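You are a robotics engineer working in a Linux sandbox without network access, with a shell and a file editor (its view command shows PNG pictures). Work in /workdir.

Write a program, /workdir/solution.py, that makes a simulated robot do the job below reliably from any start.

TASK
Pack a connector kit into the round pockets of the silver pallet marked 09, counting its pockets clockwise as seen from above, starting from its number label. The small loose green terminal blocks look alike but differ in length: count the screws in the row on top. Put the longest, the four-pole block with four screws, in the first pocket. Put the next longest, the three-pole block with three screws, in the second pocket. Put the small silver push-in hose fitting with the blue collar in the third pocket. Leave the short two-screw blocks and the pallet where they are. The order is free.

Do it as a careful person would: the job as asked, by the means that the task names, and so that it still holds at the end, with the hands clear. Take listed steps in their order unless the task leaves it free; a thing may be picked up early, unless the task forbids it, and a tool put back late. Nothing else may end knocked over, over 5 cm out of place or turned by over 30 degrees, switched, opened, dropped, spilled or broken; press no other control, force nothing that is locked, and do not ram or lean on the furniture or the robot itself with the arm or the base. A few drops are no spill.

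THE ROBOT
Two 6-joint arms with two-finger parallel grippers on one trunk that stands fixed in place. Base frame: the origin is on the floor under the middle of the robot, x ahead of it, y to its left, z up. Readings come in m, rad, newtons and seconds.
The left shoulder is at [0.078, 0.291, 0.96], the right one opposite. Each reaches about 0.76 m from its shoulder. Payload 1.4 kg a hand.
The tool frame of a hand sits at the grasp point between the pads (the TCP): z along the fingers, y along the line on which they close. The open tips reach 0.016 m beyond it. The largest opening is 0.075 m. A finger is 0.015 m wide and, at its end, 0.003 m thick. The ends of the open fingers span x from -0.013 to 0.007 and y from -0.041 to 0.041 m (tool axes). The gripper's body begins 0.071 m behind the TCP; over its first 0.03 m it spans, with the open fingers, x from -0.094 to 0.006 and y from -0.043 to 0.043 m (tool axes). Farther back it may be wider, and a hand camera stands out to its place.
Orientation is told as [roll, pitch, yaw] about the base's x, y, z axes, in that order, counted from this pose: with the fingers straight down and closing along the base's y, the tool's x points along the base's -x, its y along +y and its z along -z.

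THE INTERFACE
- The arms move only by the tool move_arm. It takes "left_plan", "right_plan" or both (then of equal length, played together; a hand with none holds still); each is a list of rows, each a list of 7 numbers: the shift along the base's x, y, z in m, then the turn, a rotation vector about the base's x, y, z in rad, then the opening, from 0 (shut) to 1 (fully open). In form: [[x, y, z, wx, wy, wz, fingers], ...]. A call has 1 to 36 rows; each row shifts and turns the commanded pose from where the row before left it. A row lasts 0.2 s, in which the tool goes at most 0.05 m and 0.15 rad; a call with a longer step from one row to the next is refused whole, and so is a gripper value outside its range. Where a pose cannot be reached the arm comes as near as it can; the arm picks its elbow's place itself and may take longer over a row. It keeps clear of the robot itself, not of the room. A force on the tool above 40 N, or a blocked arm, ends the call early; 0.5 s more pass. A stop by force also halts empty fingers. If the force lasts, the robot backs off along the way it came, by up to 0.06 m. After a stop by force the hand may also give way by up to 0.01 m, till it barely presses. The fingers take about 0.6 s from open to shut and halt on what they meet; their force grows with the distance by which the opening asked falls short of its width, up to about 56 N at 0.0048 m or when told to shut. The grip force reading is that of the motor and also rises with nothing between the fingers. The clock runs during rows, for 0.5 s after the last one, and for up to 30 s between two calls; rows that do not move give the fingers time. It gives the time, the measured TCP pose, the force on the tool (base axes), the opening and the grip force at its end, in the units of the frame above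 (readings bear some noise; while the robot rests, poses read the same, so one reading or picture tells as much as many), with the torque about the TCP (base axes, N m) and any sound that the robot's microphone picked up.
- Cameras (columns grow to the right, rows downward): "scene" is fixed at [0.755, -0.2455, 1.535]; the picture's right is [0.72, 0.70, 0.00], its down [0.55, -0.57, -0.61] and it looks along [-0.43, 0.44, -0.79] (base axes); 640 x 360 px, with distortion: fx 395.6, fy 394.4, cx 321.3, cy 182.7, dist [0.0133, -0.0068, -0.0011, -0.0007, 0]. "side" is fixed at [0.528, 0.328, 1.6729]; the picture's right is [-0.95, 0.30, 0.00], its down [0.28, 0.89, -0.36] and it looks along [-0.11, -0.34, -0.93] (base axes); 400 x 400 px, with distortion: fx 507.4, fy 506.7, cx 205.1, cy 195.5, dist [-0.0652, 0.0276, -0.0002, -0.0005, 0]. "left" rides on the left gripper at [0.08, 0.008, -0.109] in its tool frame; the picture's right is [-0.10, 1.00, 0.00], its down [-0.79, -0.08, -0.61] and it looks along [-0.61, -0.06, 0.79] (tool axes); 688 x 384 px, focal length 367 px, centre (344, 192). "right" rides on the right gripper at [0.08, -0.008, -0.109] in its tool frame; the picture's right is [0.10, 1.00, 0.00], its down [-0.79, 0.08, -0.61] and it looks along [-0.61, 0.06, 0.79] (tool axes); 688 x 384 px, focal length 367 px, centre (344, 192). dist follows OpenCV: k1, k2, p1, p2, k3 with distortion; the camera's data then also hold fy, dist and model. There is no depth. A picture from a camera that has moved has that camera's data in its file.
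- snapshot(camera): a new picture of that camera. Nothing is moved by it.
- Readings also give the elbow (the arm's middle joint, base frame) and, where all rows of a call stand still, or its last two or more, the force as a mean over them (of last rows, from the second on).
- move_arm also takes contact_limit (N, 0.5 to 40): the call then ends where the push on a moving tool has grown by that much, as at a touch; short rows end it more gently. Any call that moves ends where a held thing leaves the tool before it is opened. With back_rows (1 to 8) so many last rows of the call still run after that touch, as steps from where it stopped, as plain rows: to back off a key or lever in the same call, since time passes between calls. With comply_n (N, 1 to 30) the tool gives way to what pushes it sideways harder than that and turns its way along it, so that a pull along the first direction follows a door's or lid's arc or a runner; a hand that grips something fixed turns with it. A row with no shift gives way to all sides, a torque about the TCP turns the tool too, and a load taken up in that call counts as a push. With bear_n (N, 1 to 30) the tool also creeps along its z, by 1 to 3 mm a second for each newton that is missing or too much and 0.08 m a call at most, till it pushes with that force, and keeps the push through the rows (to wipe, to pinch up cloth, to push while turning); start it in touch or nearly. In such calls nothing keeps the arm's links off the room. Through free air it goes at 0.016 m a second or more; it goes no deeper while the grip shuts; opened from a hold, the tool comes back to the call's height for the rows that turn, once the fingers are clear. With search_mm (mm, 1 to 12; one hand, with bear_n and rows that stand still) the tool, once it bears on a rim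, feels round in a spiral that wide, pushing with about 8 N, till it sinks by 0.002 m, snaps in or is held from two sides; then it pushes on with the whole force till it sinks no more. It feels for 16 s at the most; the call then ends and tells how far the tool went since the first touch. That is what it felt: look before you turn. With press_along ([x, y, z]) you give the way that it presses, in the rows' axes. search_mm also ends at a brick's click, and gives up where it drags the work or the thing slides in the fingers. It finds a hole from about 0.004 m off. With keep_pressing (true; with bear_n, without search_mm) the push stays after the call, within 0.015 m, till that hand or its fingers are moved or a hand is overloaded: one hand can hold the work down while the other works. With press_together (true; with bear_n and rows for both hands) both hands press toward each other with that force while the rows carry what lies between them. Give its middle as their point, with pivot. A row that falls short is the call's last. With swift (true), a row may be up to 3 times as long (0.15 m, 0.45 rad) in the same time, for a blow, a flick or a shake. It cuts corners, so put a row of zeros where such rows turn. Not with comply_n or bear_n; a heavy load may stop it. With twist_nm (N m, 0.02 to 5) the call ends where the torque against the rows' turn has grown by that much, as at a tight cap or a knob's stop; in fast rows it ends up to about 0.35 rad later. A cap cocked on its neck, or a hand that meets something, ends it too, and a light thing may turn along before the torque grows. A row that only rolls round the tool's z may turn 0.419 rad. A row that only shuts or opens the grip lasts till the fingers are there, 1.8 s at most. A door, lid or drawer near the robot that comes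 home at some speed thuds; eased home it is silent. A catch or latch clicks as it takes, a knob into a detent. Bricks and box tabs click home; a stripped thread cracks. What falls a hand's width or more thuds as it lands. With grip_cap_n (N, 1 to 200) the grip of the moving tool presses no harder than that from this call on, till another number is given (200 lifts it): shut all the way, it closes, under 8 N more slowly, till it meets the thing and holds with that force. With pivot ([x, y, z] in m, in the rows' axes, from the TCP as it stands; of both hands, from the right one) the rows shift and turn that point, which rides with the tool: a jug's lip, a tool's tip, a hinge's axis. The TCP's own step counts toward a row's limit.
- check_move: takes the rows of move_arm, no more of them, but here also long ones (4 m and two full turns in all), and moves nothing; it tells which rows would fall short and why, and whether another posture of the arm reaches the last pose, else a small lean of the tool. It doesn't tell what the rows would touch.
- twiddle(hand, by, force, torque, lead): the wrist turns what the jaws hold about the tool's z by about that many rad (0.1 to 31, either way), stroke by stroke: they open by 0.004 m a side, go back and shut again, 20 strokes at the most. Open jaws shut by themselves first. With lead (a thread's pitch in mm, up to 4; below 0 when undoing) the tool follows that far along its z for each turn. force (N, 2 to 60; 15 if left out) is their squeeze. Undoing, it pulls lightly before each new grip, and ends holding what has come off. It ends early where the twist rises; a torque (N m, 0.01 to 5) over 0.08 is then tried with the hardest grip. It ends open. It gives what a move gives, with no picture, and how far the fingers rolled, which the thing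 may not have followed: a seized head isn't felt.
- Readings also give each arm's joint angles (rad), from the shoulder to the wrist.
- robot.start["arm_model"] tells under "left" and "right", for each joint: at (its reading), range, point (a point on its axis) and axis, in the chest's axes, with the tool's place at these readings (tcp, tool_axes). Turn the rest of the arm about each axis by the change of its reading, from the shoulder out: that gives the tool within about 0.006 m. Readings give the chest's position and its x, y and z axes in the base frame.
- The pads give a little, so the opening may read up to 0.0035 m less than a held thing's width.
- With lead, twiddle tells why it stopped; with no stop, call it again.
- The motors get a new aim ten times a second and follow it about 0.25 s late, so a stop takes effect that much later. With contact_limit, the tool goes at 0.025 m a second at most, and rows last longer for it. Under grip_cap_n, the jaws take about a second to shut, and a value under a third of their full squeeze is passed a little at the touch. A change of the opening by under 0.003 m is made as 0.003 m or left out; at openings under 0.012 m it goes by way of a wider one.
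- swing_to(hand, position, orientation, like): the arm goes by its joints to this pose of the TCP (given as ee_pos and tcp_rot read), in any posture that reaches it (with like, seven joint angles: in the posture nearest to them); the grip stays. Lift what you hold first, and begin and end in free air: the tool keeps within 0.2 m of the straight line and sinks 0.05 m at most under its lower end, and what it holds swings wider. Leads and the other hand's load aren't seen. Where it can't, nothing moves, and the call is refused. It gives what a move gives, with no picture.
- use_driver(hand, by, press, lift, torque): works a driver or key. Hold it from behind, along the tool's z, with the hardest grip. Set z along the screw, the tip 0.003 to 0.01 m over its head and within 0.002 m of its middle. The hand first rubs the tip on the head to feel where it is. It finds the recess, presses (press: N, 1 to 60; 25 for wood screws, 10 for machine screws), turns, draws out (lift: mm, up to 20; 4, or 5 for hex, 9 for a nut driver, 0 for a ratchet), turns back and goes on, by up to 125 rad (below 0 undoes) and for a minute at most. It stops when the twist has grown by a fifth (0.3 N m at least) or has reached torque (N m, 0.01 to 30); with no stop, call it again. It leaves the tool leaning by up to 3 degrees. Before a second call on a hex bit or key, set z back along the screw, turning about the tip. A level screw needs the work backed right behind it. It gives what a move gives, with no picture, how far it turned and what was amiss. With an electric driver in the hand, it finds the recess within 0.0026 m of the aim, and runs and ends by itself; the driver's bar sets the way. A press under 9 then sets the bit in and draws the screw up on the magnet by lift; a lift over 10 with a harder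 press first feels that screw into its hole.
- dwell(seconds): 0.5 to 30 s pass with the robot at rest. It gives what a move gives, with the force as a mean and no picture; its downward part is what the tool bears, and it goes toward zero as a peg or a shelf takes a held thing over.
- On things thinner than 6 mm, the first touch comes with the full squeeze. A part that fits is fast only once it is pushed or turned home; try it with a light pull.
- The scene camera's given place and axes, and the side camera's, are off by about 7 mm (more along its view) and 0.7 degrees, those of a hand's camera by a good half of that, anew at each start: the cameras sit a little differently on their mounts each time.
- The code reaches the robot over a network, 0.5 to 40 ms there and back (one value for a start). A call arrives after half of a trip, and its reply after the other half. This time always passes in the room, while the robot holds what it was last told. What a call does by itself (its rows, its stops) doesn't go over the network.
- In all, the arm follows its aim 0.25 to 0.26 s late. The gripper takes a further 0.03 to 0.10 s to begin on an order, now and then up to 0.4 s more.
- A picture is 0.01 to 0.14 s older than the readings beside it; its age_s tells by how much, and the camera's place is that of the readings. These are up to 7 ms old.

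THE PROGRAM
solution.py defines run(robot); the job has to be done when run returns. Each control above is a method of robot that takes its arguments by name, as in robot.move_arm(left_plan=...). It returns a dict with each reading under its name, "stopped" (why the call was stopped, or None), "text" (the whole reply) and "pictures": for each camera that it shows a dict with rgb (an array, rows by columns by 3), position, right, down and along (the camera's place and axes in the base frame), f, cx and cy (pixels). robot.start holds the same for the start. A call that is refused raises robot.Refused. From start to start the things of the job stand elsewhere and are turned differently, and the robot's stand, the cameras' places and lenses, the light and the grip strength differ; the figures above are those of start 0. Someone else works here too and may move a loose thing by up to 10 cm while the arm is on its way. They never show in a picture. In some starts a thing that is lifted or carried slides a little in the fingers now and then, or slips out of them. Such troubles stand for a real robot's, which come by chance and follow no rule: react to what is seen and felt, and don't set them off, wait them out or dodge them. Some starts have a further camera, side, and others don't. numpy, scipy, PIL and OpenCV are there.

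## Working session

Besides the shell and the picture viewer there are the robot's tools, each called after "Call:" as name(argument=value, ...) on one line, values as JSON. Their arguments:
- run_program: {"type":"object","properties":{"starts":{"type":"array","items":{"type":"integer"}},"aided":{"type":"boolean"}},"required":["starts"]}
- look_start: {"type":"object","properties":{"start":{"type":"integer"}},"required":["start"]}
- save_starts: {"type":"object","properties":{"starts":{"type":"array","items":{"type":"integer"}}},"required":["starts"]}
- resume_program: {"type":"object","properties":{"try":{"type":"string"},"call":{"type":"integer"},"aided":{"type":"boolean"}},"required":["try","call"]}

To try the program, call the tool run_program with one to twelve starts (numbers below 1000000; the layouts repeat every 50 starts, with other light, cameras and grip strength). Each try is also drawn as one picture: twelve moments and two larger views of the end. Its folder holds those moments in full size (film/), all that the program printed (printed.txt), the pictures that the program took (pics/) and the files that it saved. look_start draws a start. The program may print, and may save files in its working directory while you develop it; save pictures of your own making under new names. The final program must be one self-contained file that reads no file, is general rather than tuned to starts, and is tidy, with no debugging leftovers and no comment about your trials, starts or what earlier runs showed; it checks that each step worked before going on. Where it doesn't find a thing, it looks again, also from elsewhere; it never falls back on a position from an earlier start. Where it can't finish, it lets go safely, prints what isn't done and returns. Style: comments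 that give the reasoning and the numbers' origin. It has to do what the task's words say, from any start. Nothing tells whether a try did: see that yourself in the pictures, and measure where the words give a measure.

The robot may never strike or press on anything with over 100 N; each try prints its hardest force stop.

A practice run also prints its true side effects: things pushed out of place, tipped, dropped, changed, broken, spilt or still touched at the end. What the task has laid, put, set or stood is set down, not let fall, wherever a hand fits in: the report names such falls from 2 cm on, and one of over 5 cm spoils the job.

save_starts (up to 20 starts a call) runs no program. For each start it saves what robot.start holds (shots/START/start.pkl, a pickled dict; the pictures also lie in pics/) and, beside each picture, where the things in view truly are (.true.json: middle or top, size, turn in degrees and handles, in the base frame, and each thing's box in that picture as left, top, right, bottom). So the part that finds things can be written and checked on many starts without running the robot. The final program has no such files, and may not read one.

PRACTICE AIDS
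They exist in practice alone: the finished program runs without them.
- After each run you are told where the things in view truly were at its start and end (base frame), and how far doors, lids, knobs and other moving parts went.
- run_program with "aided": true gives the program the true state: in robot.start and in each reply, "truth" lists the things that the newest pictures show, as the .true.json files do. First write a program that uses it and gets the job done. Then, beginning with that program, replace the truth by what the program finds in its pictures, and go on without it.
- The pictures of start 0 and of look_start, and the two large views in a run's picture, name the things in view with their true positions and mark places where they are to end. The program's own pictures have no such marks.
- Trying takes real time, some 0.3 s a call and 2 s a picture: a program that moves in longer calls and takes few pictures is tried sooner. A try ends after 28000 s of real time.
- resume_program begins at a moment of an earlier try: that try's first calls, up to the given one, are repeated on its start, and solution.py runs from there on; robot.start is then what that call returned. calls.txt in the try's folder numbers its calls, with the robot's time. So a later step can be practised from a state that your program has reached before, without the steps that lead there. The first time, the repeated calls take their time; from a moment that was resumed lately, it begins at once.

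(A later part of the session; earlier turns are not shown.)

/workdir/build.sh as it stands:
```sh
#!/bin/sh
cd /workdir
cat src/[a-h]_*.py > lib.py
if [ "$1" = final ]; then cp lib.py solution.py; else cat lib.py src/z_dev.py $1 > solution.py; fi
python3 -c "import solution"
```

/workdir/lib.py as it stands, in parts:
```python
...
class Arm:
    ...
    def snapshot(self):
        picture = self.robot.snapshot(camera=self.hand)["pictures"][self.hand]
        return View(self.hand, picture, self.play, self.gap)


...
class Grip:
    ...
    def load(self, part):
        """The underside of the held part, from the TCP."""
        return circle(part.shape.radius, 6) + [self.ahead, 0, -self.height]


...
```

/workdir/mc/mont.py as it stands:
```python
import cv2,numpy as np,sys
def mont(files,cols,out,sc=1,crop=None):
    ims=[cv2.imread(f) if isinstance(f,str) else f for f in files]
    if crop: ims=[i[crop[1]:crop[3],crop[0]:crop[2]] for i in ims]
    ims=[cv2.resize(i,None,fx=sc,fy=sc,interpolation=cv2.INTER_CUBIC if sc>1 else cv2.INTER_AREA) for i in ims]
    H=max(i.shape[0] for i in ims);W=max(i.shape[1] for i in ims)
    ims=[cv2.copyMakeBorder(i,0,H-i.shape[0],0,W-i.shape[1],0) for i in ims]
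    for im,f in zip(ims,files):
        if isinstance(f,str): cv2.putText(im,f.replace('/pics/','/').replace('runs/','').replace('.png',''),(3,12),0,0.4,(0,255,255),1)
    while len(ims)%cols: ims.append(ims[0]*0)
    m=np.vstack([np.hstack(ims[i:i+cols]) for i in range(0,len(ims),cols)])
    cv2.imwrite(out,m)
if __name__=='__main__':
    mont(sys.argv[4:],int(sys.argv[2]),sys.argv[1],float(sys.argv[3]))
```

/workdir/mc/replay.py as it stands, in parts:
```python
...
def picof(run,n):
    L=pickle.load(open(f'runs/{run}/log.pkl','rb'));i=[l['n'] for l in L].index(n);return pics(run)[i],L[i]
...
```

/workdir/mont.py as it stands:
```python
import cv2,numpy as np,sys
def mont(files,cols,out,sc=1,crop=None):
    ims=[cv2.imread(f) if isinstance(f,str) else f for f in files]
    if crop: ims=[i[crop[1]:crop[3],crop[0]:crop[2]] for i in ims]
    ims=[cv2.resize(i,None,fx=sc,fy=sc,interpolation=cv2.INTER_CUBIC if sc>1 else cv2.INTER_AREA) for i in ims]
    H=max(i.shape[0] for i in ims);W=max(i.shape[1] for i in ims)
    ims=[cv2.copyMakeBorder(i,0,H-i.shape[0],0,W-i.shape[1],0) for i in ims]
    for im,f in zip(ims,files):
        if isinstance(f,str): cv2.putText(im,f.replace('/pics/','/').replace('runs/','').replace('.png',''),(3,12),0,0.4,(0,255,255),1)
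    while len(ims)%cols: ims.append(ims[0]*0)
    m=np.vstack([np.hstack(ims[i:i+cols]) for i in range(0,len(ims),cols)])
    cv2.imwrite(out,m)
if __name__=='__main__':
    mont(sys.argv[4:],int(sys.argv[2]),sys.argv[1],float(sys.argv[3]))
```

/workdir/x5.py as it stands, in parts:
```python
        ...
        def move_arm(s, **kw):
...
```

```bash
cd /workdir && cat src/d_vision.py
```

```text
# --------------------------------------------------------------- fitting edges
# Fingers and pocket rims are both darker inside than outside. An outline is a
# model that gives pixels on such an edge and the unit normals toward the bright side.

def with_normals(pixels, ahead, bias):
    along = ahead - pixels
    along /= np.linalg.norm(along, axis=1, keepdims=True) + 1e-12
    normals = along[:, ::-1] * [-1, 1]
    return pixels + bias * normals, normals


def finger_outline(camera, pose, bias):
    along = np.vstack([np.gradient(FINGER_EDGE[:FINGER_TIP], axis=0), [0, -0.003, 0],
                       np.gradient(FINGER_EDGE[FINGER_TIP + 1:], axis=0)])
    points = both_fingers(FINGER_EDGE, camera.view.gap).reshape(-1, 3)
    ahead = points + 0.01 * np.vstack([along, -along * [1, -1, 1]])
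    return with_normals(camera.project(points, True), camera.project(ahead, True), 0.3 * bias)


RIMS = np.vstack([circle(POCKET_RADIUS, 36) + np.r_[pocket, 0] for pocket in POCKETS])
RIMS_AHEAD = RIMS + 0.01 * np.tile(np.cross(UP, circle(POCKET_RADIUS, 36)), (4, 1))


def rim_outline(camera, pose, bias):
    # The brightness step lies 0.7 px inside the rim on average.
    return with_normals(camera.project(place_points(RIMS, pose, PALLET_TOP)),
                        camera.project(place_points(RIMS_AHEAD, pose, PALLET_TOP)), bias - 0.7)


def edge_directions(gray, blur):
    """The brightness gradient, scaled so that faint and strong edges count nearly alike."""
    smooth = cv2.GaussianBlur(gray, (0, 0), blur)
    gradient = np.array([cv2.Sobel(smooth, -1, 1, 0), cv2.Sobel(smooth, -1, 0, 1)]) / 8
    return gradient / (np.hypot(*gradient) + 0.02)


def rough_matches(fit, outline, clear):
    """Draws outlines from the prior, slides each over the picture and gives the best three."""
    shifts = np.random.default_rng(0).normal(size=(80, len(fit.shift))) * 1.1
    shifts[0] = 0
    drawn = [fit.evaluate(outline, shift) for shift in shifts]
    usable = sample(clear, drawn[0][0]) > 0.5
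    if usable.sum() < 12:
        return []
    offsets = np.array([(pixels - drawn[0][0])[usable].mean(0) for pixels, _ in drawn])
    span = int(np.clip(3 * offsets.std(0).max(), 6, 70))
    # One map for each of 16 normals: a sharp edge that faces that way scores, any other costs a little.
    x, y = edge_directions(fit.view.gray, 1.0) * clear
    strength, facing = x**2 + y**2, np.arctan2(y, x)
    maps = [np.pad(cv2.GaussianBlur(strength * (np.maximum(np.cos(facing - angle), 0) ** 6 - 0.1), (0, 0), 1.5), span)
            for angle in np.arange(16, dtype=np.float32) * np.float32(np.pi / 8)]
    height, width = clear.shape
    step = 1 + usable.sum() // 80
    matches = []
    for (pixels, normals), offset in zip(drawn, offsets):
        pixels = pixels - offset
        ways = (np.arctan2(normals[:, 1], normals[:, 0]) * 8 / np.pi).round().astype(int) % 16
        score = np.zeros((2 * span + 1,) * 2, np.float32)
        for (x, y), way in zip(pixels[::step].round().astype(int), ways[::step]):
            if 0 <= x < width and 0 <= y < height:
                score += maps[way][y:y + 2 * span + 1, x:x + 2 * span + 1]
        row, column = np.unravel_index(score.argmax(), score.shape)
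        matches.append((score.max(), pixels + [column - span, row - span]))
    return [(pixels, usable) for _, pixels in sorted(matches, key=lambda match: -match[0])[:3]]


def fit_outline(fit, outline, clear):
    """Gives the best fit, how many points lie on an edge and how many are in view."""
    gray = cv2.GaussianBlur(fit.view.gray, (0, 0), 0.7)
    best = None, 0, 0
    for goal, usable in rough_matches(fit, outline, clear):
        trial = copy.copy(fit)
        trial.solve(lambda *state: (outline(*state)[0] - goal)[usable].ravel() / 6, 3)
        for radius in (6, 4, 3, 2, 2):
            pixels, normals = trial.evaluate(outline)
            steps = np.arange(-radius - 0.5, radius + 0.51, 0.25)
            lines = pixels[:, None] + steps[:, None] * normals[:, None]
            profile = sample(gray, lines)
            rise = profile[:, 4:] - profile[:, :-4]  # over one pixel
            # While the search is wide, a strong edge must not outvote a near one.
            merit = np.minimum(rise, 0.1) + 0.1 * rise - 0.004 * abs(steps[2:-2]) if radius > 3 else rise
            found = pixels + steps[2:-2][merit.argmax(1), None] * normals
            in_view = sample(clear, lines).min(1) > 0.99
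            weight = np.clip(rise.max(1) / 0.04, 0, 1) * in_view

            def off_edge(*state):
                return np.sum((outline(*state)[0] - found) * normals, axis=1)

            trial.solve(lambda *state: off_edge(*state) * weight / (radius / 2), 2)
        hits = np.sum(weight * (abs(trial.evaluate(off_edge)) < 0.8))
        if hits > best[1]:
            best = trial, hits, in_view.sum()
    return best


def sight_fingers(belief, view):
    """Learns from the fingers' outline how the camera sits on the hand."""
    clear = np.zeros(view.gray.shape, np.float32)
    clear[:GRIPPER_ROW + 15] = 1
    fit, hits, in_view = fit_outline(Fit(belief, view, "part"), finger_outline, clear)
    good = hits > 0.7 * max(in_view, 30) and fit.surprise < 7
    if good:
        belief.accept(fit)
    return good


# ------------------------------------------------------------------ the pallet

def silver_field(camera):
    """The clear field less all that is coloured or near black, whose edges would outvote the faint rims."""
    gray = camera.view.gray
    bright = cv2.GaussianBlur(gray, (0, 0), 3) > np.percentile(gray, 85) - 0.8
    return camera.clear_field() * bright * (cv2.dilate(np.maximum(*camera.view.colour.values()), None) < 0.5)


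def sight_pallet(belief, view, field=silver_field):
    """Updates the belief from the rims; gives how many of their points showed, 0 if they aren't as expected."""
    fit, hits, in_view = fit_outline(Fit(belief, view, "pallet"), rim_outline, field(belief.camera(view)))
    if hits < 0.55 * max(in_view, 30) or fit.surprise > 7:
        return 0
    belief.accept(fit)
    return hits


def top_view(camera, image, z, cell):
    """The work area at height z as seen from straight above; rows are y, columns x."""
    x, y = np.meshgrid(*(np.arange(low, high, cell) for low, high in WORK_AREA.T))
    pixels = camera.project(np.dstack([x, y, np.full_like(x, z)])).astype(np.float32)
    return cv2.remap(image, pixels[..., 0], pixels[..., 1], cv2.INTER_LINEAR)


def guess_pallet(camera):
    """The pose, up to a half turn, at which four rings best match the pockets."""
    cell = 0.0015
    silver = cv2.erode(top_view(camera, silver_field(camera), PALLET_TOP, cell), np.ones((3, 3), np.uint8))
    x, y = edge_directions(top_view(camera, camera.view.gray, PALLET_TOP, cell), 0.7) * silver
    # With all angles doubled, edges along a ring add up and a straight edge cancels out.
    edges = (x + 1j * y) ** 2
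    x, y = np.meshgrid(*[np.arange(-18, 19)] * 2)
    ring = np.exp(-((np.hypot(x, y) - POCKET_RADIUS / cell + 1) / 2) ** 2 + 2j * np.arctan2(y, x))
    rings = sum(cv2.filter2D(np.float32(part(edges)), -1, part(ring)) for part in (np.real, np.imag))
    # An arm that isn't calibrated yet stretches the pattern by up to a tenth.
    rings = cv2.GaussianBlur(cv2.dilate(np.maximum(rings, 0) ** 2, np.ones((7, 7), np.uint8)), (0, 0), 1.5)
    # A ring may well lie where the view doesn't reach, so that counts for more than bare bench.
    rings = np.maximum(rings, 0.1 * rings.max() * (top_view(camera, camera.clear_field(), PALLET_TOP, cell) < 0.5))
    best = -np.inf, None
    for yaw in np.radians(np.arange(0, 180, 3)):
        steps = (POCKETS @ rot_z(yaw)[:2, :2].T / cell).round().astype(int)
        score = sum(np.roll(rings, -step[::-1], (0, 1)) for step in steps)
        row, column = np.unravel_index(score.argmax(), score.shape)
        if score.max() > best[0]:
            best = score.max(), np.r_[WORK_AREA[0] + cell * np.array([column, row]), yaw]
    return best[1]


def label_evidence(camera, pose):
    """Above 0 if the dark print lies on the +x side of pose, below 0 if on the other."""
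    x, y = np.meshgrid(*(np.arange(low, high, 0.0005) for low, high in LABEL.T))
    patch = np.c_[x.ravel(), y.ravel(), np.zeros(x.size)]
    clear, contrast = camera.clear_field(), []
    for half_turn in (0, np.pi):
        pixels = camera.project(place_points(patch, pose + [0, 0, half_turn], PALLET_TOP))
        if sample(clear, pixels).min() < 0.5:
            return 0.0
        contrast.append(np.diff(np.percentile(sample(camera.view.gray, pixels), [10, 90]))[0])
    return contrast[0] - contrast[1]


def floor_at(pallet, xy):
    local = seen_from(pallet, xy)
    if np.linalg.norm(local - POCKETS, axis=1).min() < POCKET_RADIUS - 0.005:
        return POCKET_FLOOR
    return PALLET_TOP if (abs(local) < TOP_PLATE).all() else BENCH_Z


def behind_pallet(camera, pallet, pixel):
    """Whether the pallet hides the bench at this pixel."""
    return (abs(seen_from(pallet, camera.hit(pixel, PALLET_TOP))) < TOP_PLATE - 0.003).all()


# ------------------------------------------------------------------- the parts
# The coloured bodies are convex, so an outline is told by how far it extends in
# each of 24 directions. A direction whose farthest point is hidden is left out.

DIRECTIONS = circle(1.0, 24)[:, :2]
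OUTLINE_LOSS = {"green": 0.7, "blue": -0.2}  # px; dark and glinting edges lose their green in the blur


@dataclass
class Blob:
    colour: str
    centre: np.ndarray
    directions: np.ndarray
    extents: np.ndarray
    alone: bool  # unlike the things on boards and in trays, it has little colour round it


def find_blobs(camera):
    """The green and the blue patches of a view."""
    view, clear = camera.view, camera.clear_field()
    coloured = np.maximum(*view.colour.values()) > 0.35
    blobs = []
    for colour, strength in view.colour.items():
        # A glinting row of screws cuts a block's patch in two, by up to 6 px.
        mask = cv2.morphologyEx((strength > 0.35).astype(np.uint8), cv2.MORPH_CLOSE, np.ones((7, 7), np.uint8))
        _, labels, stats, centres = cv2.connectedComponentsWithStats(mask)
        for label, (x, y, width, height, area) in enumerate(stats):
            if label == 0 or area < 12 or max(width, height) > 130:
                continue
            corner = np.maximum([x - 8, y - 8], 0)
            window = np.s_[corner[1]:y + height + 8, corner[0]:x + width + 8]
            own = (labels[window] == label).astype(np.uint8)
            near, around = (cv2.dilate(own, np.ones((size, size), np.uint8)) > 0 for size in (5, 15))
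            if strength[window][own > 0].max() < 0.6:
                continue
            fine = cv2.resize(strength[window] * near, None, fx=4, fy=4, interpolation=cv2.INTER_LINEAR)
            points = (np.argwhere(fine > 0.4)[:, ::-1] + 0.5) / 4 - 0.5 + corner
            spread = points @ DIRECTIONS.T
            # Along a straight side, the whole side has to be in view.
            hidden = sample(clear, points) < 0.5
            seen = ~(hidden[:, None] & (spread > spread.max(0) - 0.5)).any(0)
            if seen.sum() >= 12:
                alone = coloured[window][around & ~near].mean() < 0.25
                extents = spread.max(0) + OUTLINE_LOSS[colour]
                blobs.append(Blob(colour, centres[label], DIRECTIONS[seen], extents[seen], alone))
    return blobs


def extent_error(blob, pixels):
    """By how many px the outline of these pixels passes the blob's, direction by direction."""
    return (pixels @ blob.directions.T).max(-2) - blob.extents


def screw_contrast(camera, part):
    """How much paler the top is on each screw than on the plastic beside it; the weakest counts."""
    poles = part.shape.poles
    y = (np.arange(2 * poles - 1) - poles + 1) * POLE_PITCH / 2
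    row = np.c_[np.full_like(y, -SCREW_ROW), y, np.full_like(y, BLOCK_HEIGHT)]
    best = -1.0
    for nudge in itertools.product((-0.0007, 0, 0.0007), (-0.0007, 0, 0.0007), [0]):
        green = sample(camera.view.colour["green"], camera.project(place_points(row + nudge, part.pose, part.floor)))
        screws, between = green[::2], green[1::2]
        best = max(best, (between - np.maximum(screws[:-1], screws[1:])).min())
    return best


def barrel_contrast(camera, part):
    """How much the fitting's metal body differs from what lies to both sides of it."""
    axis = np.array([1.0, 0, 0]) if part.shape.fallen else UP
    middle = UP * part.shape.size[2] / 2
    spine = place_points(middle + np.linspace(-0.008, 0.003, 8)[:, None] * axis, part.pose, part.floor)
    across = np.cross(spine[-1] - spine[0], spine[0] - camera.place)
    across *= FITTING_RADIUS / np.linalg.norm(across)
    steps = np.linspace(0.6, 1.4, 7)[:, None, None]
    sides = [sample(camera.view.gray, camera.project(spine + side * steps * across)) for side in (1, -1)]
    return min(abs(gray[2:] - gray[:-2]).max(0).mean() for gray in sides)


def match_shape(camera, blob, shape, floor):
    """For each of 72 yaws, the part that would show as this blob, and the misfit in px."""
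    yaws = np.radians(np.arange(0, 360, 5))
    bodies = np.array([shape.painted @ rot_z(yaw).T for yaw in yaws]) + UP * floor
    middles = (bodies.max(1) + bodies.min(1)) / 2
    height = middles[0, 2]
    places = camera.hit(blob.centre, height) - middles
    design = np.c_[blob.directions, np.ones(len(blob.directions))]
    # Shift and edge bias are solved for; the extra row holds the bias near 0.
    solver = np.linalg.pinv(np.vstack([design, [0, 0, 2.0]]))[:, :-1]
    for _ in range(2):
        error = extent_error(blob, camera.project(bodies + places[:, None]))
        solved = error @ solver.T
        pixels = camera.project(middles + places) - solved[:, :2]
        places = np.array([camera.hit(pixel, height) for pixel in pixels]) - middles
    misfit = np.sqrt(np.mean((error - solved @ design.T) ** 2, axis=1) + 0.15 * solved[:, 2] ** 2)
    distance = np.linalg.norm(places[0] + middles[0] - camera.place)
    whole = len(blob.directions) == len(DIRECTIONS)
    return [Part(shape, np.r_[place[:2], yaw], floor, distance, whole) for place, yaw in zip(places, yaws)], misfit


def identify(camera, blob, pallet):
    """The part that best explains a blob, or None.

    Blocks are told apart by their outline and by the screws on top, and a fitting
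    that stands from one that lies by where its metal body shows.
    """
    matches = []
    for floor in (BENCH_Z, POCKET_FLOOR, PALLET_TOP):
        spot = camera.hit(blob.centre, floor + 0.01)[:2]
        if (spot < WORK_AREA[0]).any() or (spot > WORK_AREA[1]).any():
            continue
        if floor > BENCH_Z and (abs(seen_from(pallet, spot)) > TOP_PLATE + 0.02).any():
            continue
        if floor == BENCH_Z and behind_pallet(camera, pallet, blob.centre):
            continue
        for shape in (shape for shape in SHAPES if shape.colour == blob.colour):
            parts, misfits = match_shape(camera, blob, shape, floor)
            one_mm = 0.001 * camera.view.focal / parts[0].distance
            limit = min(misfits.min() + 0.6, max(1.2, one_mm))
            for part, misfit in zip(parts, misfits):
                if misfit > limit or floor_at(pallet, part.pose) != floor:
                    continue
                cost = misfit + 0.25 * shape.fallen
                if shape.poles:
                    cost -= 3 * np.clip(screw_contrast(camera, part), 0, 0.2)
                if shape.name == "fitting":
                    cost -= 3 * min(barrel_contrast(camera, part), 0.3)
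                matches.append((cost, part))
    if not matches:
        return None
    least, best = min(matches, key=lambda match: match[0])
    best.lead = min((cost - least for cost, part in matches if part.shape.name != best.shape.name), default=np.inf)
    return best


def offset_in_pocket(camera, shape, pallet, pocket):
    """How far from a pocket's middle the nearest patch of that shape's colour lies; infinite if none shows."""
    cell = 0.001
    steps = cell * np.arange(-30, 31)
    points = pocket + np.dstack(np.meshgrid(steps, steps, shape.painted[:, 2].mean()))
    shows = sample(camera.view.colour[shape.colour], camera.project(points)) > 0.5
    if shape.colour == "green":
        # Green boards lie behind the pallet, so green counts only against the pallet's own top.
        rays = points - camera.place
        backdrop = camera.place + rays * (PALLET_TOP - camera.place[2]) / rays[..., 2:]
        shows &= (abs(seen_from(pallet, backdrop)) < TOP_PLATE - 0.002).all(2)
    # Closing fills the screws and the collar's bore; opening drops the rim, whose shadow may look blue.
    patches = np.uint8(shows)
    for operation in (cv2.MORPH_CLOSE, cv2.MORPH_OPEN):
        patches = cv2.morphologyEx(patches, operation, np.ones((5, 5), np.uint8))
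    centres = cv2.connectedComponentsWithStats(patches)[3][1:]
    return min(np.linalg.norm(steps[0] + cell * centres, axis=1), default=np.inf)


def shows_in_place(camera, part):
    """Whether the part's colour fills its place, which also holds where its outline runs into a neighbour's."""
    core = (part.shape.painted + part.shape.painted.mean(0)) / 2
    pixels = camera.project(place_points(core, part.pose, part.floor))
    return np.mean(sample(camera.view.colour[part.shape.colour], pixels) > 0.35) > 0.7


def sight_part(belief, view, part):
    """Updates the belief from the part's outline, if it is where the belief expects it."""
    camera = belief.camera(view)
    expected = camera.project(place_points(part.shape.painted, belief["part"], part.floor)).mean(0)
    blobs = [blob for blob in find_blobs(camera) if blob.colour == part.shape.colour]
    if not blobs:
        return False
    blob = min(blobs, key=lambda blob: np.linalg.norm(blob.centre - expected))

    def misfit(camera, pose, bias):
        pixels = camera.project(place_points(part.shape.painted, pose, part.floor))
        return (extent_error(blob, pixels) + bias) / 1.5  # neighbouring directions err alike

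    fit = Fit(belief, view, "part")
    error = fit.solve(misfit, 6)
    good = fit.surprise < 6 and np.median(abs(error)) < 1.0
    if good:
        belief.accept(fit)
        part.pose = belief["part"]
    return good
```

```bash
cd /workdir && ls runs | tail -30 && grep -n "" runs/020_start69/log.txt | sed -n 60,140p | cut -c1-220; cat t26.py t22.py
```

```text
018_start19
018_start31
018_start32
018_start33
018_start34
018_start35
018_start36
018_start37
018_start38
018_start39
019_start51
019_start53
019_start54
019_start55
019_start56
019_start57
019_start59
019_start64
020_start50
020_start52
020_start58
020_start60
020_start61
020_start62
020_start63
020_start65
020_start66
020_start67
020_start68
020_start69
60:  62.9 r   app [ 569.3 -177.   807.7] err [1.8 0.4 0.1]
61:  62.9 SNAP 35 right four[686. -60. 787.] thre[596. -40. 787.] push[ 573. -187.  790.] conv[569. 137. 797.]
62:  62.9  part True s=1.5 e=0.13 n=24 bias=-0.7 fit(576,-176,30°,0,d25) rel [ 3.8 -0.8 28.6]
63:  64.2 r   app [ 569.4 -177.   801.7] err [-0.   0.3  0. ]
64:  65.3 r   LOW [ 569.4 -177.   800.7] err [-0.9  0.3  0.3] [ 0.3  1.3 -0. ]
65:  67.5 r gap 0.0 -> 11.3 z 801.0
66:  69.2 r to [ 568.7 -177.2  815.    13.7   47.3   -0. ] err [ 0.2 -0.2 -1.2  0.  -0.2 -0.1]
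67:  74.7 r to [587.9  73.1 850.   35.3  46.    0. ] err [ 0.5  0.2  0.5  0.3 -0.2 -0. ]
68:  74.7 SNAP 41 right four[686. -60. 787.] thre[596. -40. 787.] push[593.  65. 836.] conv[569. 137. 797.]
69:  74.7  pallet True 102/134 s=2.9 [568.6 141.3 171.3]
70:  76.3 r   app [588.1  73.3 842. ] err [-0.5  0.3  2.5]
71:  77.8 r   app [588.1  73.3 836. ] err [1.1 0.6 1.4]
72:  79.1 r   app [588.1  73.3 831. ] err [3.1 0.7 4. ]
73:  80.2 r   LOW [588.1  73.3 832. ] err [3.5 0.8 3. ] [0.4 0.3 0.1]
74:  81.5 r gap 20.4 -> 20.8 z 833.3
75:  84.1 r to [589.1  75.  861.3  35.6  45.7   0. ] err [-0.3  0.9 -2.5  0.3 -0.3  0.2]
76:  85.8 r to [547.3  54.2 885.4  35.3  36.    0. ] err [ 1.9 -0.2  0.1 -0.1  0.2 -0.4]
77:  87.3 SNAP 50 right four[686. -60. 787.] thre[596. -40. 787.] push[597.  68. 821.] conv[569. 137. 797.]
78:  87.3  pallet True 76/86 s=0.8 [568.7 141.4 171.3]
79:  87.3  pocket fitting 5.3
80:  87.3  seen | kept fou(685,-58,0°,0,d41) thr(595,-31,5°,0,d30) two(676,-117,0°,0,d33)
81:  87.3 PLAN 0.012 0.009 thr(595,-31,5°,0,d30) ('left', 'right') ('left', 'cost 5.8 pitch 44 twist -5', array([612. , 194.6, 811. ]))
82:  95.3 r to [ 300.  -470.  1000.   -34.4   11.5    0. ] err [ 0.1  1.2 -1.1  0.4 -0.4  0. ]
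83: 102.1 l to [518.  -23.  880.2 -11.7  30.    0. ] err [ 0.4  0.1  0.1  0.3 -0.2  0.1]
84: 102.1 SNAP 53 left four[686. -60. 787.] thre[596. -40. 787.] push[597.  68. 821.] conv[569. 137. 797.]
85: 102.1  pallet True 23/24 s=1.4 [568.5 141.7 171.3]
86: 102.1  seen thr(603,-29,0°,0,d25) fou(695,-47,0°,0,d33) | kept two(676,-117,0°,0,d33)
87: 102.1  part True s=0.4 e=0.19 n=24 bias=-0.3 thr(603,-29,1°,0,d25) rel [ 83.3   8.7 100.1]
88: 105.3 l to [569.7  -0.1 846.3 -51.2  36.    0. ] err [ 0.9 -0.9  1.   0.2 -0.   0.2]
89: 105.3 SNAP 55 left four[686. -60. 787.] thre[596. -40. 787.] push[597.  68. 821.] conv[569. 137. 797.]
90: 105.3  part True s=1.7 e=0.17 n=24 bias=0.3 thr(601,-29,0°,0,d25) rel [40.2  5.5 66.8]
91: 105.3 PLAN 0.012 0.009 thr(601,-29,0°,0,d25) ['left'] ('left', 'cost 5.4 pitch 42 twist -5', array([612.1, 194.9, 811. ]))
92: 108.3 l gap 34.8 -> 35.1 z 843.1
93: 111.3 l to [594.6 -28.1 829.1  -4.6  42.    0. ] err [ 0.2 -0.3  0.1 -0.2 -0.1 -0.1]
94: 111.3 SNAP 58 left four[686. -60. 787.] thre[596. -40. 787.] push[597.  68. 821.] conv[569. 137. 797.]
95: 111.3  part True s=0.6 e=0.16 n=24 bias=-0.3 thr(601,-29,1°,0,d25) rel [ 5.3  0.3 49.3]
96: 112.8 l   app [594.7 -28.2 817.1] err [ 0.4 -0.5  1.6]
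97: 112.8 SNAP 60 left four[686. -60. 787.] thre[596. -40. 787.] push[597.  68. 821.] conv[569. 137. 797.]
98: 112.8  part True s=0.8 e=0.18 n=24 bias=-0.3 thr(601,-29,1°,0,d25) rel [ 5.1  0.4 38.7]
99: 114.4 l   app [594.9 -28.2 808.1] err [-0.6 -0.   2. ]
100: 114.4 SNAP 62 left four[686. -60. 787.] thre[596. -40. 787.] push[597.  68. 821.] conv[569. 137. 797.]
101: 114.4  part True s=0.9 e=0.13 n=24 bias=-0.4 thr(601,-29,2°,0,d25) rel [ 5.8  0.  30.4]
102: 115.8 l   app [595.  -28.2 802.1] err [-2.   0.5 -3.5]
103: 117.0 l   LOW [595.  -28.2 801.1] err [-1.8  0.  -1.7] [-1.4 -0.6  0.3]
104: 119.1 l gap 0.0 -> 14.5 z 799.6
105: 120.8 l to [594.3 -28.7 813.6  -4.6  41.7   0.2] err [ 1.8 -1.1  3.6 -0.   0.1  0. ]
106: 125.9 l to [604.4 196.3 848.4 -10.8  42.    0. ] err [-1.7 -0.1 -5.   0.1 -0.6  0.1]
107: 125.9 SNAP 68 left four[686. -60. 787.] thre[611. 182. 832.] push[597.  68. 821.] conv[569. 137. 797.]
108: 125.9  pallet True 56/76 s=2.8 [568.3 141.9 171.3]
109: 127.3 l   app [604.  196.6 840.4] err [0.3 0.3 3.6]
110: 128.8 l   app [604.  196.6 834.4] err [2.8 0.8 9. ]
111: 130.5 l   app [604.  196.6 829.4] err [1.1 0.9 3. ]
112: 131.6 l   LOW [604.  196.6 830.4] err [0.8 0.8 2. ] [-0.  1.  0.]
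113: 132.9 l gap 24.8 -> 24.6 z 832.1
114: 135.5 l to [604.7 197.4 860.1 -10.8  42.9   0. ] err [ 0.6 -0.1 -2.9 -0.  -0.5 -0.1]
115: 138.2 l to [577.5 193.5 896.6 -10.8  21.    0. ] err [ 0.2  0.3  0.1  0.2 -0.   0.2]
116: 140.5 SNAP 77 left four[686. -60. 787.] thre[626. 180. 820.] push[597.  68. 821.] conv[569. 137. 797.]
117: 140.5  pallet True 51/51 s=0.7 [568.3 141.9 171.3]
118: 140.5  pocket three-pole block 10.0
119: 140.5  seen | kept two(676,-117,0°,0,d33) fou(695,-47,0°,0,d33)
120: 140.5 PLAN 0.012 0.009 fou(695,-47,0°,0,d33) ('left', 'right') ('right', 'cost 11.4 pitch 54 twist 5', array([525., -15., 780.]))
121: 148.0 l to [ 300.   470.  1000.    34.4   11.5    0. ] err [ 0.8 -0.2  1.2 -0.2  0.2  0.2]
122: 154.5 r to [604.8 -41.2 867.    1.7  39.    0. ] err [ 0.8 -1.3  1.1 -0.3 -0.1 -0.4]
123: 154.5 SNAP 80 right four[686. -60. 787.] thre[626. 180. 820.] push[597.  68. 821.] conv[569. 137. 797.]
124: 154.5  pallet False 12/14 s=1.2 [568.3 141.9 171.3]
125: 154.5  seen two(682,-117,0°,0,d25) fou(689,-47,0°,0,d25) | kept
126: 154.5  part True s=0.9 e=0.23 n=24 bias=-0.6 fou(691,-46,1°,0,d25) rel [84.  -7.  89.5]
127: 157.7 r to [649.  -73.3 841.5  42.   42.    0. ] err [ 0.7 -0.2  2.5  0.   0.1 -0.1]
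128: 157.7 SNAP 82 right four[747. -32. 787.] thre[626. 180. 820.] push[597.  68. 821.] conv[569. 137. 797.]
129: 157.7  pallet False 15/29 s=1.7 [568.3 141.9 171.3]
130: 157.7  part False s=18.6 e=1.07 n=24 bias=-3.8 fou(691,-46,1°,0,d25) rel [47.2 -7.7 64.4]
131: 157.7  seen fou(749,-16,5°,0,d26) fou?(791,155,-65°,0,d42) | kept two(682,-117,0°,0,d25)
132: 157.7  part True s=0.4 e=0.15 n=24 bias=-0.3 fou(751,-15,5°,0,d26) rel [112.3 -24.5  64.7]
133: 160.1 r to [624.1 -59.  879.8  22.4  42.    0. ] err [-1.9 -1.5 -5.5  0.1 -0.7 -0. ]
134: 160.1 SNAP 84 right four[747. -32. 787.] thre[626. 180. 820.] push[597.  68. 821.] conv[569. 137. 797.]
135: 160.1  pallet True 21/22 s=0.9 [568.3 141.9 171.3]
136: 160.1  part True s=1.0 e=0.13 n=24 bias=-0.1 fou(752,-14,5°,0,d26) rel [136.   -8.4  95.1]
137: 160.1 PLAN 0.012 0.009 fou(752,-14,5°,0,d26) ['right'] None
138: 160.1 PLAN 0.006 0.009 fou(752,-14,5°,0,d26) ['right'] None
139: 160.1 PLAN 0.006 0.005 fou(752,-14,5°,0,d26) ['right'] None
140: 160.1 PLAN 0.012 0.009 fou(687,-41,5°,0,d26) ('left', 'right') ('right', 'cost 10.8 pitch 52 twist 0', array([525., -15., 780.]))
from replay import *
run=sys.argv[1];ims=[]
for n in map(int,sys.argv[2:]):
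    b,v,l=state(run,n);c=b.camera(v);im=cv2.imread(picof(run,n)[0])
    sh=next(s for s in SHAPES if s.name=='four-pole block')
    for p in c.project(place_points(sh.painted,b['part'],BENCH_Z)): cv2.circle(im,tuple(p.round().astype(int).tolist()),1,(0,0,255),-1)
    ims.append(im)
cv2.imwrite('v/m.png',np.vstack([np.hstack(ims[i:i+2]) for i in range(0,len(ims),2)]))
from replay import *
run=sys.argv[1];ims=[]
for n in map(int,sys.argv[2:]):
    b,v,l=state(run,n);c=b.camera(v);im=cv2.imread(picof(run,n)[0]);big=[]
    for bl in find_blobs(c):
        p=identify(c,bl,b['pallet']);x,y=bl.centre.round().astype(int)
        if p is None: continue
        pad=cv2.copyMakeBorder(im,40,40,40,40,cv2.BORDER_CONSTANT)
        cr=cv2.resize(pad[y+15:y+65,x+15:x+65],None,fx=5,fy=5,interpolation=cv2.INTER_CUBIC)
        st=cv2.copyMakeBorder(v.colour[bl.colour],40,40,40,40,cv2.BORDER_CONSTANT)[y+15:y+65,x+15:x+65]
        m=cv2.resize(st,None,fx=5,fy=5,interpolation=cv2.INTER_LINEAR)>.4
        cv2.drawContours(cr,cv2.findContours(np.uint8(m),cv2.RETR_LIST,cv2.CHAIN_APPROX_NONE)[0],-1,(0,255,255),1)
        px=(c.project(place_points(p.shape.painted,p.pose,p.floor))-[x-25,y-25]+.5)*5-.5
        cv2.polylines(cr,[cv2.convexHull(px.round().astype(np.int32))],True,(0,0,255),1)
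        cv2.putText(cr,f"{n} {p.shape.name[:4]}{'F'*p.shape.fallen} z{p.floor*1e3-780:.0f} d{p.distance*100:.0f} pk{st.max():.1f}",(2,14),0,.5,(0,0,0),3)
        cv2.putText(cr,f"{n} {p.shape.name[:4]}{'F'*p.shape.fallen} z{p.floor*1e3-780:.0f} d{p.distance*100:.0f} pk{st.max():.1f}",(2,14),0,.5,(255,255,255),1);ims.append(cr)
while len(ims)%6: ims.append(np.zeros_like(ims[0]))
cv2.imwrite('v/m.png',np.vstack([np.hstack(ims[i:i+6]) for i in range(0,len(ims),6)]))
```

```bash
cd /workdir && cat replay.py && cat > t40.py <<'EOF'
from replay import *
run=sys.argv[1];ims=[]
for n in map(int,sys.argv[2:]):
    im=cv2.imread(picof(run,n)[0])
    ims.append(cv2.resize(im[80:330,200:480],None,fx=2.5,fy=2.5,interpolation=cv2.INTER_CUBIC))
cv2.imwrite('v/m.png',np.vstack([np.hstack(ims[i:i+2]) for i in range(0,len(ims),2)]))
EOF
python3 t40.py 020_start69 68 77; grep -n "" runs/020_start69/calls.txt | sed -n 64,80p | cut -c1-200
```

```text
import sys,pickle,time,json
from lib import *
import lib
from mont import mont
np.set_printoptions(precision=1,suppress=True,linewidth=170)
def truepallet(T):
    t=T['conveyor pallet'];y=np.radians(t['yaw']);return np.r_[np.array(t['centre'][:2])+rot_z(y)[:2,:2]@[-.002,.0073],y]
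def pe(a,b): return np.r_[(a-b)[:2]*1e3,np.degrees(wrap(a[2]-b[2],np.pi))]
def spy():
    o=lib.fit_outline
    def f(*a):
        r=o(*a);spy.last=r;return r
    lib.fit_outline=f
spy()
def last():
    f,h,n=spy.last;return f'{h:.0f}/{n} s={f.surprise if f else -1:.1f}'
import glob,os
def pics(run): return [f for f in sorted(glob.glob(f'runs/{run}/pics/*.png')) if not os.path.basename(f).startswith('000_')]
def picof(run,n):
    L=pickle.load(open(f'runs/{run}/log.pkl','rb'));i=[l['n'] for l in L].index(n);return pics(run)[i],L[i]
def load(run,n):
    f,l=picof(run,n);j=json.load(open(f[:-4]+'.json'))
    return f,l,j
def state(run,n):
    f,l,j=load(run,n);j['rgb']=cv2.imread(f)[...,::-1].copy()
    for k in ('position','right','down','along'): j[k]=np.array(j[k])
    b=Belief();b.mean=l['mean'].copy();b.cov=l['cov'].copy()
    return b,View(l['hand'],j,l['play'],l['gap']),l
def draw(run,n,fit,outline,out):
    im=cv2.resize(cv2.imread(picof(run,n)[0]),None,fx=2,fy=2,interpolation=cv2.INTER_CUBIC)
    for p in fit.evaluate(outline)[0]: cv2.circle(im,tuple(((p+.25)*2).round().clip(-9999,9999).astype(int).tolist()),2,(0,0,255),-1)
    cv2.imwrite(out,im)
def held(run): 
    return [l['n'] for l in pickle.load(open(f'runs/{run}/log.pkl','rb')) if l['gap']<.0215 and l['gap']>.005]
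64:64 117.0 s move_arm
65:65 119.1 s move_arm
66:66 120.8 s move_arm
67:67 125.9 s move_arm
68:68 125.9 s snapshot
69:69 127.3 s move_arm
70:70 128.8 s move_arm
71:71 130.5 s move_arm
72:72 131.6 s move_arm
73:73 132.9 s move_arm
74:74 135.5 s move_arm
75:75 138.2 s move_arm
76:76 140.5 s move_arm
77:77 140.5 s snapshot
78:78 148.0 s move_arm
79:79 154.5 s move_arm
80:80 154.5 s snapshot
```

View /workdir/v/m.png

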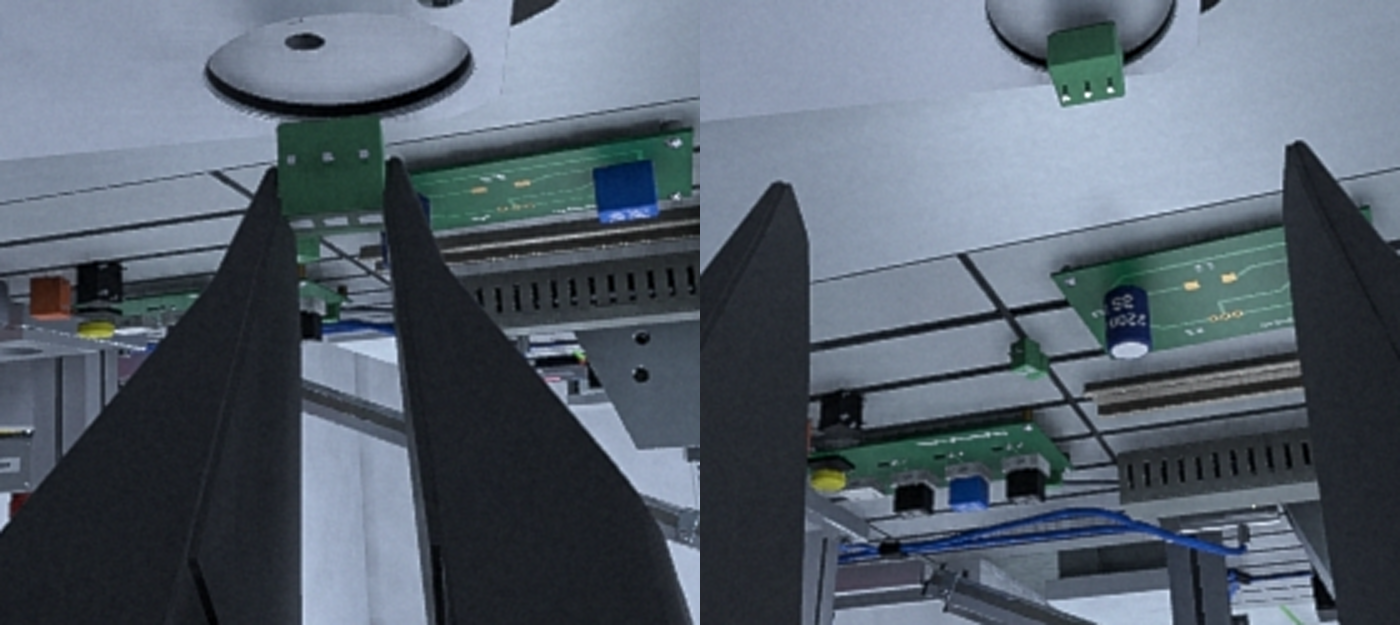

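```bash
cd /workdir && python3 - <<'EOF'
import pickle
C=pickle.load(open('runs/020_start69/calls.pkl','rb'))
import numpy as np
np.set_printoptions(precision=4,suppress=True,linewidth=170)
for i in range(68,75):
    k,kw,r=C[i]
    print(i+1,k,{a:(np.array(b).sum(0) if 'plan' in a else b) for a,b in kw.items()},len(kw.get('left_plan',[])),r.get('left_ee_pos'),r.get('left_force'),r.get('left_finger_gap'))
print(C[72][1]); print(C[67][2]['truth'][:3])
EOF
cat > x6.py <<'EOF'
def experiment(robot):
    def show(tag):
        r = robot.snapshot(camera='left')
        print(tag, [(t['name'][:4], np.array(t['centre'])*1e3, {k: v for k, v in t.items() if k not in ('name','centre','box','size')}) for t in r['truth'] if t['name'].startswith('thre')])
    show('before')
    o = 24.8/75
    for _ in range(1):
        r = robot.move_arm(left_plan=[[0,0,0,0,0,0,o]]*3, grip_cap_n=25)
    show('open')
    robot.dwell(seconds=1.0); show('dwell')
    robot.move_arm(left_plan=[[0,0,0.004,0,0,0,o]]*8); show('up')
EOF
./build.sh x6.py
```

```text
69 move_arm {'left_plan': array([ 0.0009,  0.0013, -0.0033,  0.    ,  0.    , -0.    ,  0.    ])} 3 [0.6074, 0.1831, 0.8518] [2.8, -1.4, 0.3] 0.0145
70 move_arm {'left_plan': array([-0.0003, -0.0003, -0.0096, -0.    , -0.    , -0.    ,  0.    ])} 5 [0.6099, 0.183, 0.8514] [0.9, 0.0, 0.6] 0.0145
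71 move_arm {'left_plan': array([-0.0029, -0.0002, -0.014 , -0.    , -0.    ,  0.    ,  0.    ])} 6 [0.6082, 0.1831, 0.8404] [-0.5, -0.2, 1.8] 0.0145
72 move_arm {'left_plan': array([ 0.   ,  0.   ,  0.003,  0.   , -0.   ,  0.   ,  0.   ])} 3 [0.608, 0.1834, 0.8404] [0.2, 0.2, 0.8] 0.0145
73 move_arm {'left_plan': array([0.  , 0.  , 0.  , 0.  , 0.  , 0.  , 0.99]), 'grip_cap_n': 25} 3 [0.6076, 0.1828, 0.8401] [-1.4, 0.5, 1.5] 0.0246
74 move_arm {'left_plan': array([ 0.0044, -0.0009,  0.0411, -0.0046, -0.022 ,  0.    ,  3.3001])} 10 [0.6083, 0.1835, 0.8651] [-0.2, -1.2, -2.9] 0.0246
75 move_arm {'left_plan': array([-0.03  , -0.007 ,  0.0202,  0.0915,  0.398 ,  0.0039,  3.6301])} 11 [0.5811, 0.1775, 0.902] [-8.1, 2.3, -1.8] 0.0246
{'left_plan': [[0.0, 0.0, 0.0, 0.0, 0.0, 0.0, np.float64(0.33001080757834733)], [0.0, 0.0, 0.0, 0.0, 0.0, 0.0, np.float64(0.33001080757834733)], [0.0, 0.0, 0.0, 0.0, 0.0, 0.0, np.float64(0.33001080757834733)]], 'grip_cap_n': 25}
[{'name': 'four-pole terminal block', 'centre': [0.686, -0.06, 0.787], 'size': [0.02, 0.014, 0.018], 'yaw': -90.0, 'tilt': 90, 'foot_top_z': [0.78, 0.794]}, {'name': 'front right pocket of pallet nine', 'top': [0.546, 0.195, 0.811], 'size': [0.042, 0.042], 'yaw': 170.0}, {'name': 'three-pole terminal block', 'centre': [0.611, 0.182, 0.832], 'size': [0.015, 0.014, 0.018], 'yaw': -102.0, 'tilt': 90, 'foot_top_z': [0.825, 0.839]}]
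```

Call:
resume_program(try="020_start69", call=72, aided=true)

```text
start 69: the program ran to its end; ended at 137 s after 8 calls; force stops 0; side effects: none; picture: runs/021_start69/film.png
truly, at the start (base frame, m): four-pole terminal block middle [0.686, -0.06, 0.787], turned -90.0 degrees; front right pocket of pallet nine top [0.546, 0.195, 0.811], turned 170.0 degrees; three-pole terminal block middle [0.596, -0.04, 0.787], turned -90.0 degrees; front left pocket of pallet nine top [0.615, 0.182, 0.811], turned 170.0 degrees; push-in fitting middle [0.573, -0.187, 0.79], turned -93.0 degrees; rear left pocket of pallet nine top [0.594, 0.065, 0.811], turned 170.0 degrees; conveyor pallet middle [0.569, 0.137, 0.797], turned 170.0 degrees
truly, at the end (base frame, m): four-pole terminal block middle [0.686, -0.06, 0.787], turned -90.0 degrees; front right pocket of pallet nine top [0.546, 0.195, 0.811], turned 170.0 degrees; three-pole terminal block middle [0.626, 0.18, 0.82], turned -94.0 degrees; front left pocket of pallet nine top [0.615, 0.182, 0.811], turned 170.0 degrees; push-in fitting middle [0.597, 0.068, 0.821], turned -70.0 degrees; rear left pocket of pallet nine top [0.594, 0.065, 0.811], turned 170.0 degrees; conveyor pallet middle [0.569, 0.137, 0.797], turned 170.0 degrees; capacitor middle [0.792, 0.152, 0.796], turned -87.0 degrees; relay middle [0.792, 0.227, 0.791], turned -87.0 degrees; circuit board middle [0.805, 0.19, 0.783], turned -87.0 degrees; two-pole terminal block middle [0.83, 0.097, 0.787], turned -65.0 degrees; plug-in relay middle [0.852, -0.005, 0.789], turned -70.0 degrees; two-pole terminal block middle [0.676, -0.13, 0.787], turned -90.0 degrees; cylinder housing middle [0.792, -0.088, 0.796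], turned -90.0 degrees; plug-in relay middle [0.871, -0.044, 0.789], turned -105.0 degrees; cylinder housing middle [0.838, -0.088, 0.796], turned 21.0 degrees
before [('thre', array([613., 184., 822.]), {'yaw': -102.0, 'tilt': 89, 'foot_top_z': [0.815, 0.829]})]
open [('thre', array([626., 180., 820.]), {'yaw': -94.0, 'tilt': 180, 'foot_top_z': [0.811, 0.829]})]
dwell [('thre', array([626., 180., 820.]), {'yaw': -94.0, 'tilt': 180, 'foot_top_z': [0.811, 0.829]})]
up [('thre', array([626., 180., 820.]), {'yaw': -94.0, 'tilt': 180, 'foot_top_z': [0.811, 0.829]})]
VERDICT four 290.0/787 thre 11.9/820 push 4.4/821
t=136.6 calls=7 pics=0 cpu=0
```

```bash
cd /workdir && cat > t41.py <<'EOF'
import pickle,glob,sys,numpy as np
rows=[]
for d in sorted(sum([glob.glob(f'runs/{p}_start*') for p in sys.argv[1:]],[])):
    try: C=pickle.load(open(d+'/calls.pkl','rb'))
    except Exception: continue
    out=[]
    for h in ('left','right'):
        last=None
        for i,(k,kw,r) in enumerate(C):
            if k=='snapshot' and kw['camera']==h and r.get('truth'):
                g=C[i-1][2].get(h+'_finger_gap',1)
                for t in r['truth']:
                    if t['name'][:4] in('four','thre','push') and .005<g<.0215 and t['foot_top_z'][0]>.812 and np.linalg.norm(np.array(t['centre'])-C[i-1][2][h+'_ee_pos'])<.05:
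                        last=(t,C[i-1][2][h+'_ee_pos'][2])
            if k=='move_arm' and last and h+'_plan' in kw and kw[h+'_plan'][0][6]>0:
                t,z=last;last=None
                z2=C[i-1][2][h+'_ee_pos'][2];z3=r[h+'_ee_pos'][2]
                after=[u for c in C[i:] for u in c[2].get('truth') or [] if u['name']==t['name'] and c[0]=='snapshot']
                a=after[0] if after else {}
                out.append(f"{t['name'][:4]} {(t['foot_top_z'][0]+z2-z-.811)*1e3:4.1f} {(z3-z2)*1e3:4.1f} t{t['tilt']}>{a.get('tilt')}")
                rows.append(((t['foot_top_z'][0]+z2-z-.811)*1e3))
    print(d[5:],' | '.join(out))
print(np.percentile(rows,[0,10,25,50,75,90,100]).round(1))
EOF
python3 t41.py 017 018 020
```

```text
Traceback (most recent call last):
  File "/workdir/t41.py", line 17, in <module>
    z2=C[i-1][2][h+'_ee_pos'][2];z3=r[h+'_ee_pos'][2]
       ~~~~~~~~~^^^^^^^^^^^^^
KeyError: 'left_ee_pos'
```

```bash
cd /workdir && python3 - <<'EOF'
s=open('t41.py').read()
s=s.replace("        last=None\n        for i,(k,kw,r) in enumerate(C):\n","        last=None;prev=None;cur=None\n        for i,(k,kw,r) in enumerate(C):\n            prev=cur\n            if h+'_ee_pos' in r: cur=r\n            if prev is None: continue\n").replace("C[i-1][2]","prev")
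open('t41.py','w').write(s)
EOF
python3 t41.py 017 018 020
```

```text
017_start19 thre  3.0 -0.3 t89>90 | push -0.3 -1.0 t2>0
017_start20 push  0.7  0.3 t2>0 | thre  1.4  0.0 t89>129 | four  1.2 -2.0 t91>90
017_start23 push  0.5 -0.2 t1>0
017_start24 thre  2.0  0.2 t92>90 | four  0.2 -4.7 t90>90 | push -0.1 -0.2 t1>0
017_start26 thre -0.2 -0.1 t90>90 | push  2.0 -0.5 t1>0 | four -0.2  0.0 t90>90
017_start27 thre  3.0 -0.1 t89>90 | four -3.2  0.0 t129>129 | push -0.5 -0.1 t1>0
017_start28 thre 10.0  0.0 t90>90 | push -0.7 -1.3 t3>0
017_start29 push  0.8  0.0 t1>0 | thre  2.0 -0.4 t89>129 | four  5.0 -0.1 t89>129
017_start30 four -0.4 -0.7 t90>90 | thre  6.0 -0.1 t90>90 | push  2.0 -0.4 t1>0
017_start35 thre  2.0 -0.1 t90>90 | four -0.4 -1.2 t95>90
018_start19 four  0.5  0.0 t90>129 | push  0.2  0.1 t1>0
018_start31 four  1.6 -0.1 t90>90 | thre  0.8 -0.1 t90>90
018_start32 thre -0.6 -3.8 t90>90 | push -0.8 -2.3 t2>0
018_start33 push  0.2  0.0 t1>0 | four  0.3  0.7 t90>90 | thre -0.9  0.0 t91>90
018_start34 four -0.6 -0.3 t91>90 | push -0.1 -6.0 t1>0 | thre -0.8 -0.3 t87>90
018_start35 push -0.3 -0.5 t2>0 | thre -0.3  0.0 t91>90 | four  1.9 -0.2 t93>90
018_start36 push  0.7 -0.3 t1>0 | thre  4.4 -0.3 t90>90 | four  0.4 -0.1 t90>90
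018_start37 push  0.7 -0.1 t1>0 | thre  5.4 -0.1 t90>90 | four  1.6 -0.1 t91>90
018_start38 four -0.3 -0.2 t91>90 | thre -0.6 -0.5 t90>90
018_start39 thre  2.3 -0.1 t91>90 | four -0.1 -0.8 t90>90 | push -1.0  0.0 t1>0
020_start50 four -0.7 -0.1 t90>90 | thre -1.1  0.0 t89>90 | push  0.1  0.0 t1>0
020_start52 push  1.1 -0.1 t1>0 | four  0.2  0.0 t90>90 | thre  0.2 -0.1 t91>90
020_start58 push  1.1 -1.5 t1>0 | thre  0.1 -0.7 t89>90 | four -0.9  0.2 t89>90
020_start60 thre -0.7 -0.2 t90>90 | four -0.1 -1.6 t91>90 | push  0.2 -3.6 t1>0
020_start61 thre  0.5 -0.1 t90>90 | four -1.7  0.0 t128>129 | push -0.1  0.0 t2>0
020_start62 push -0.2  0.0 t1>0 | thre  2.2 -0.1 t90>90 | four -0.4 -1.1 t91>90
020_start63 thre  3.4 -0.2 t90>90 | push -1.4 -2.4 t3>0
020_start65 four  0.5 -1.5 t88>90 | thre -1.3 -0.6 t91>90 | push -2.6 -0.2 t10>0
020_start66 push  0.2 -0.1 t1>0 | four -0.7  0.0 t87>90 | thre  0.4 -0.2 t91>90
020_start67 push  1.1 -0.4 t0>0 | four  1.0 -0.6 t90>90
020_start68 thre -0.4  0.0 t91>90 | push  0.6  0.7 t2>0 | four  0.1 -7.0 t89>90
020_start69 thre  2.9 -0.3 t90>180 | four -0.4 -0.3 t89>90 | push  0.2 -1.6 t2>0
[-3.2 -0.9 -0.4  0.2  1.1  2.7 10. ]
```

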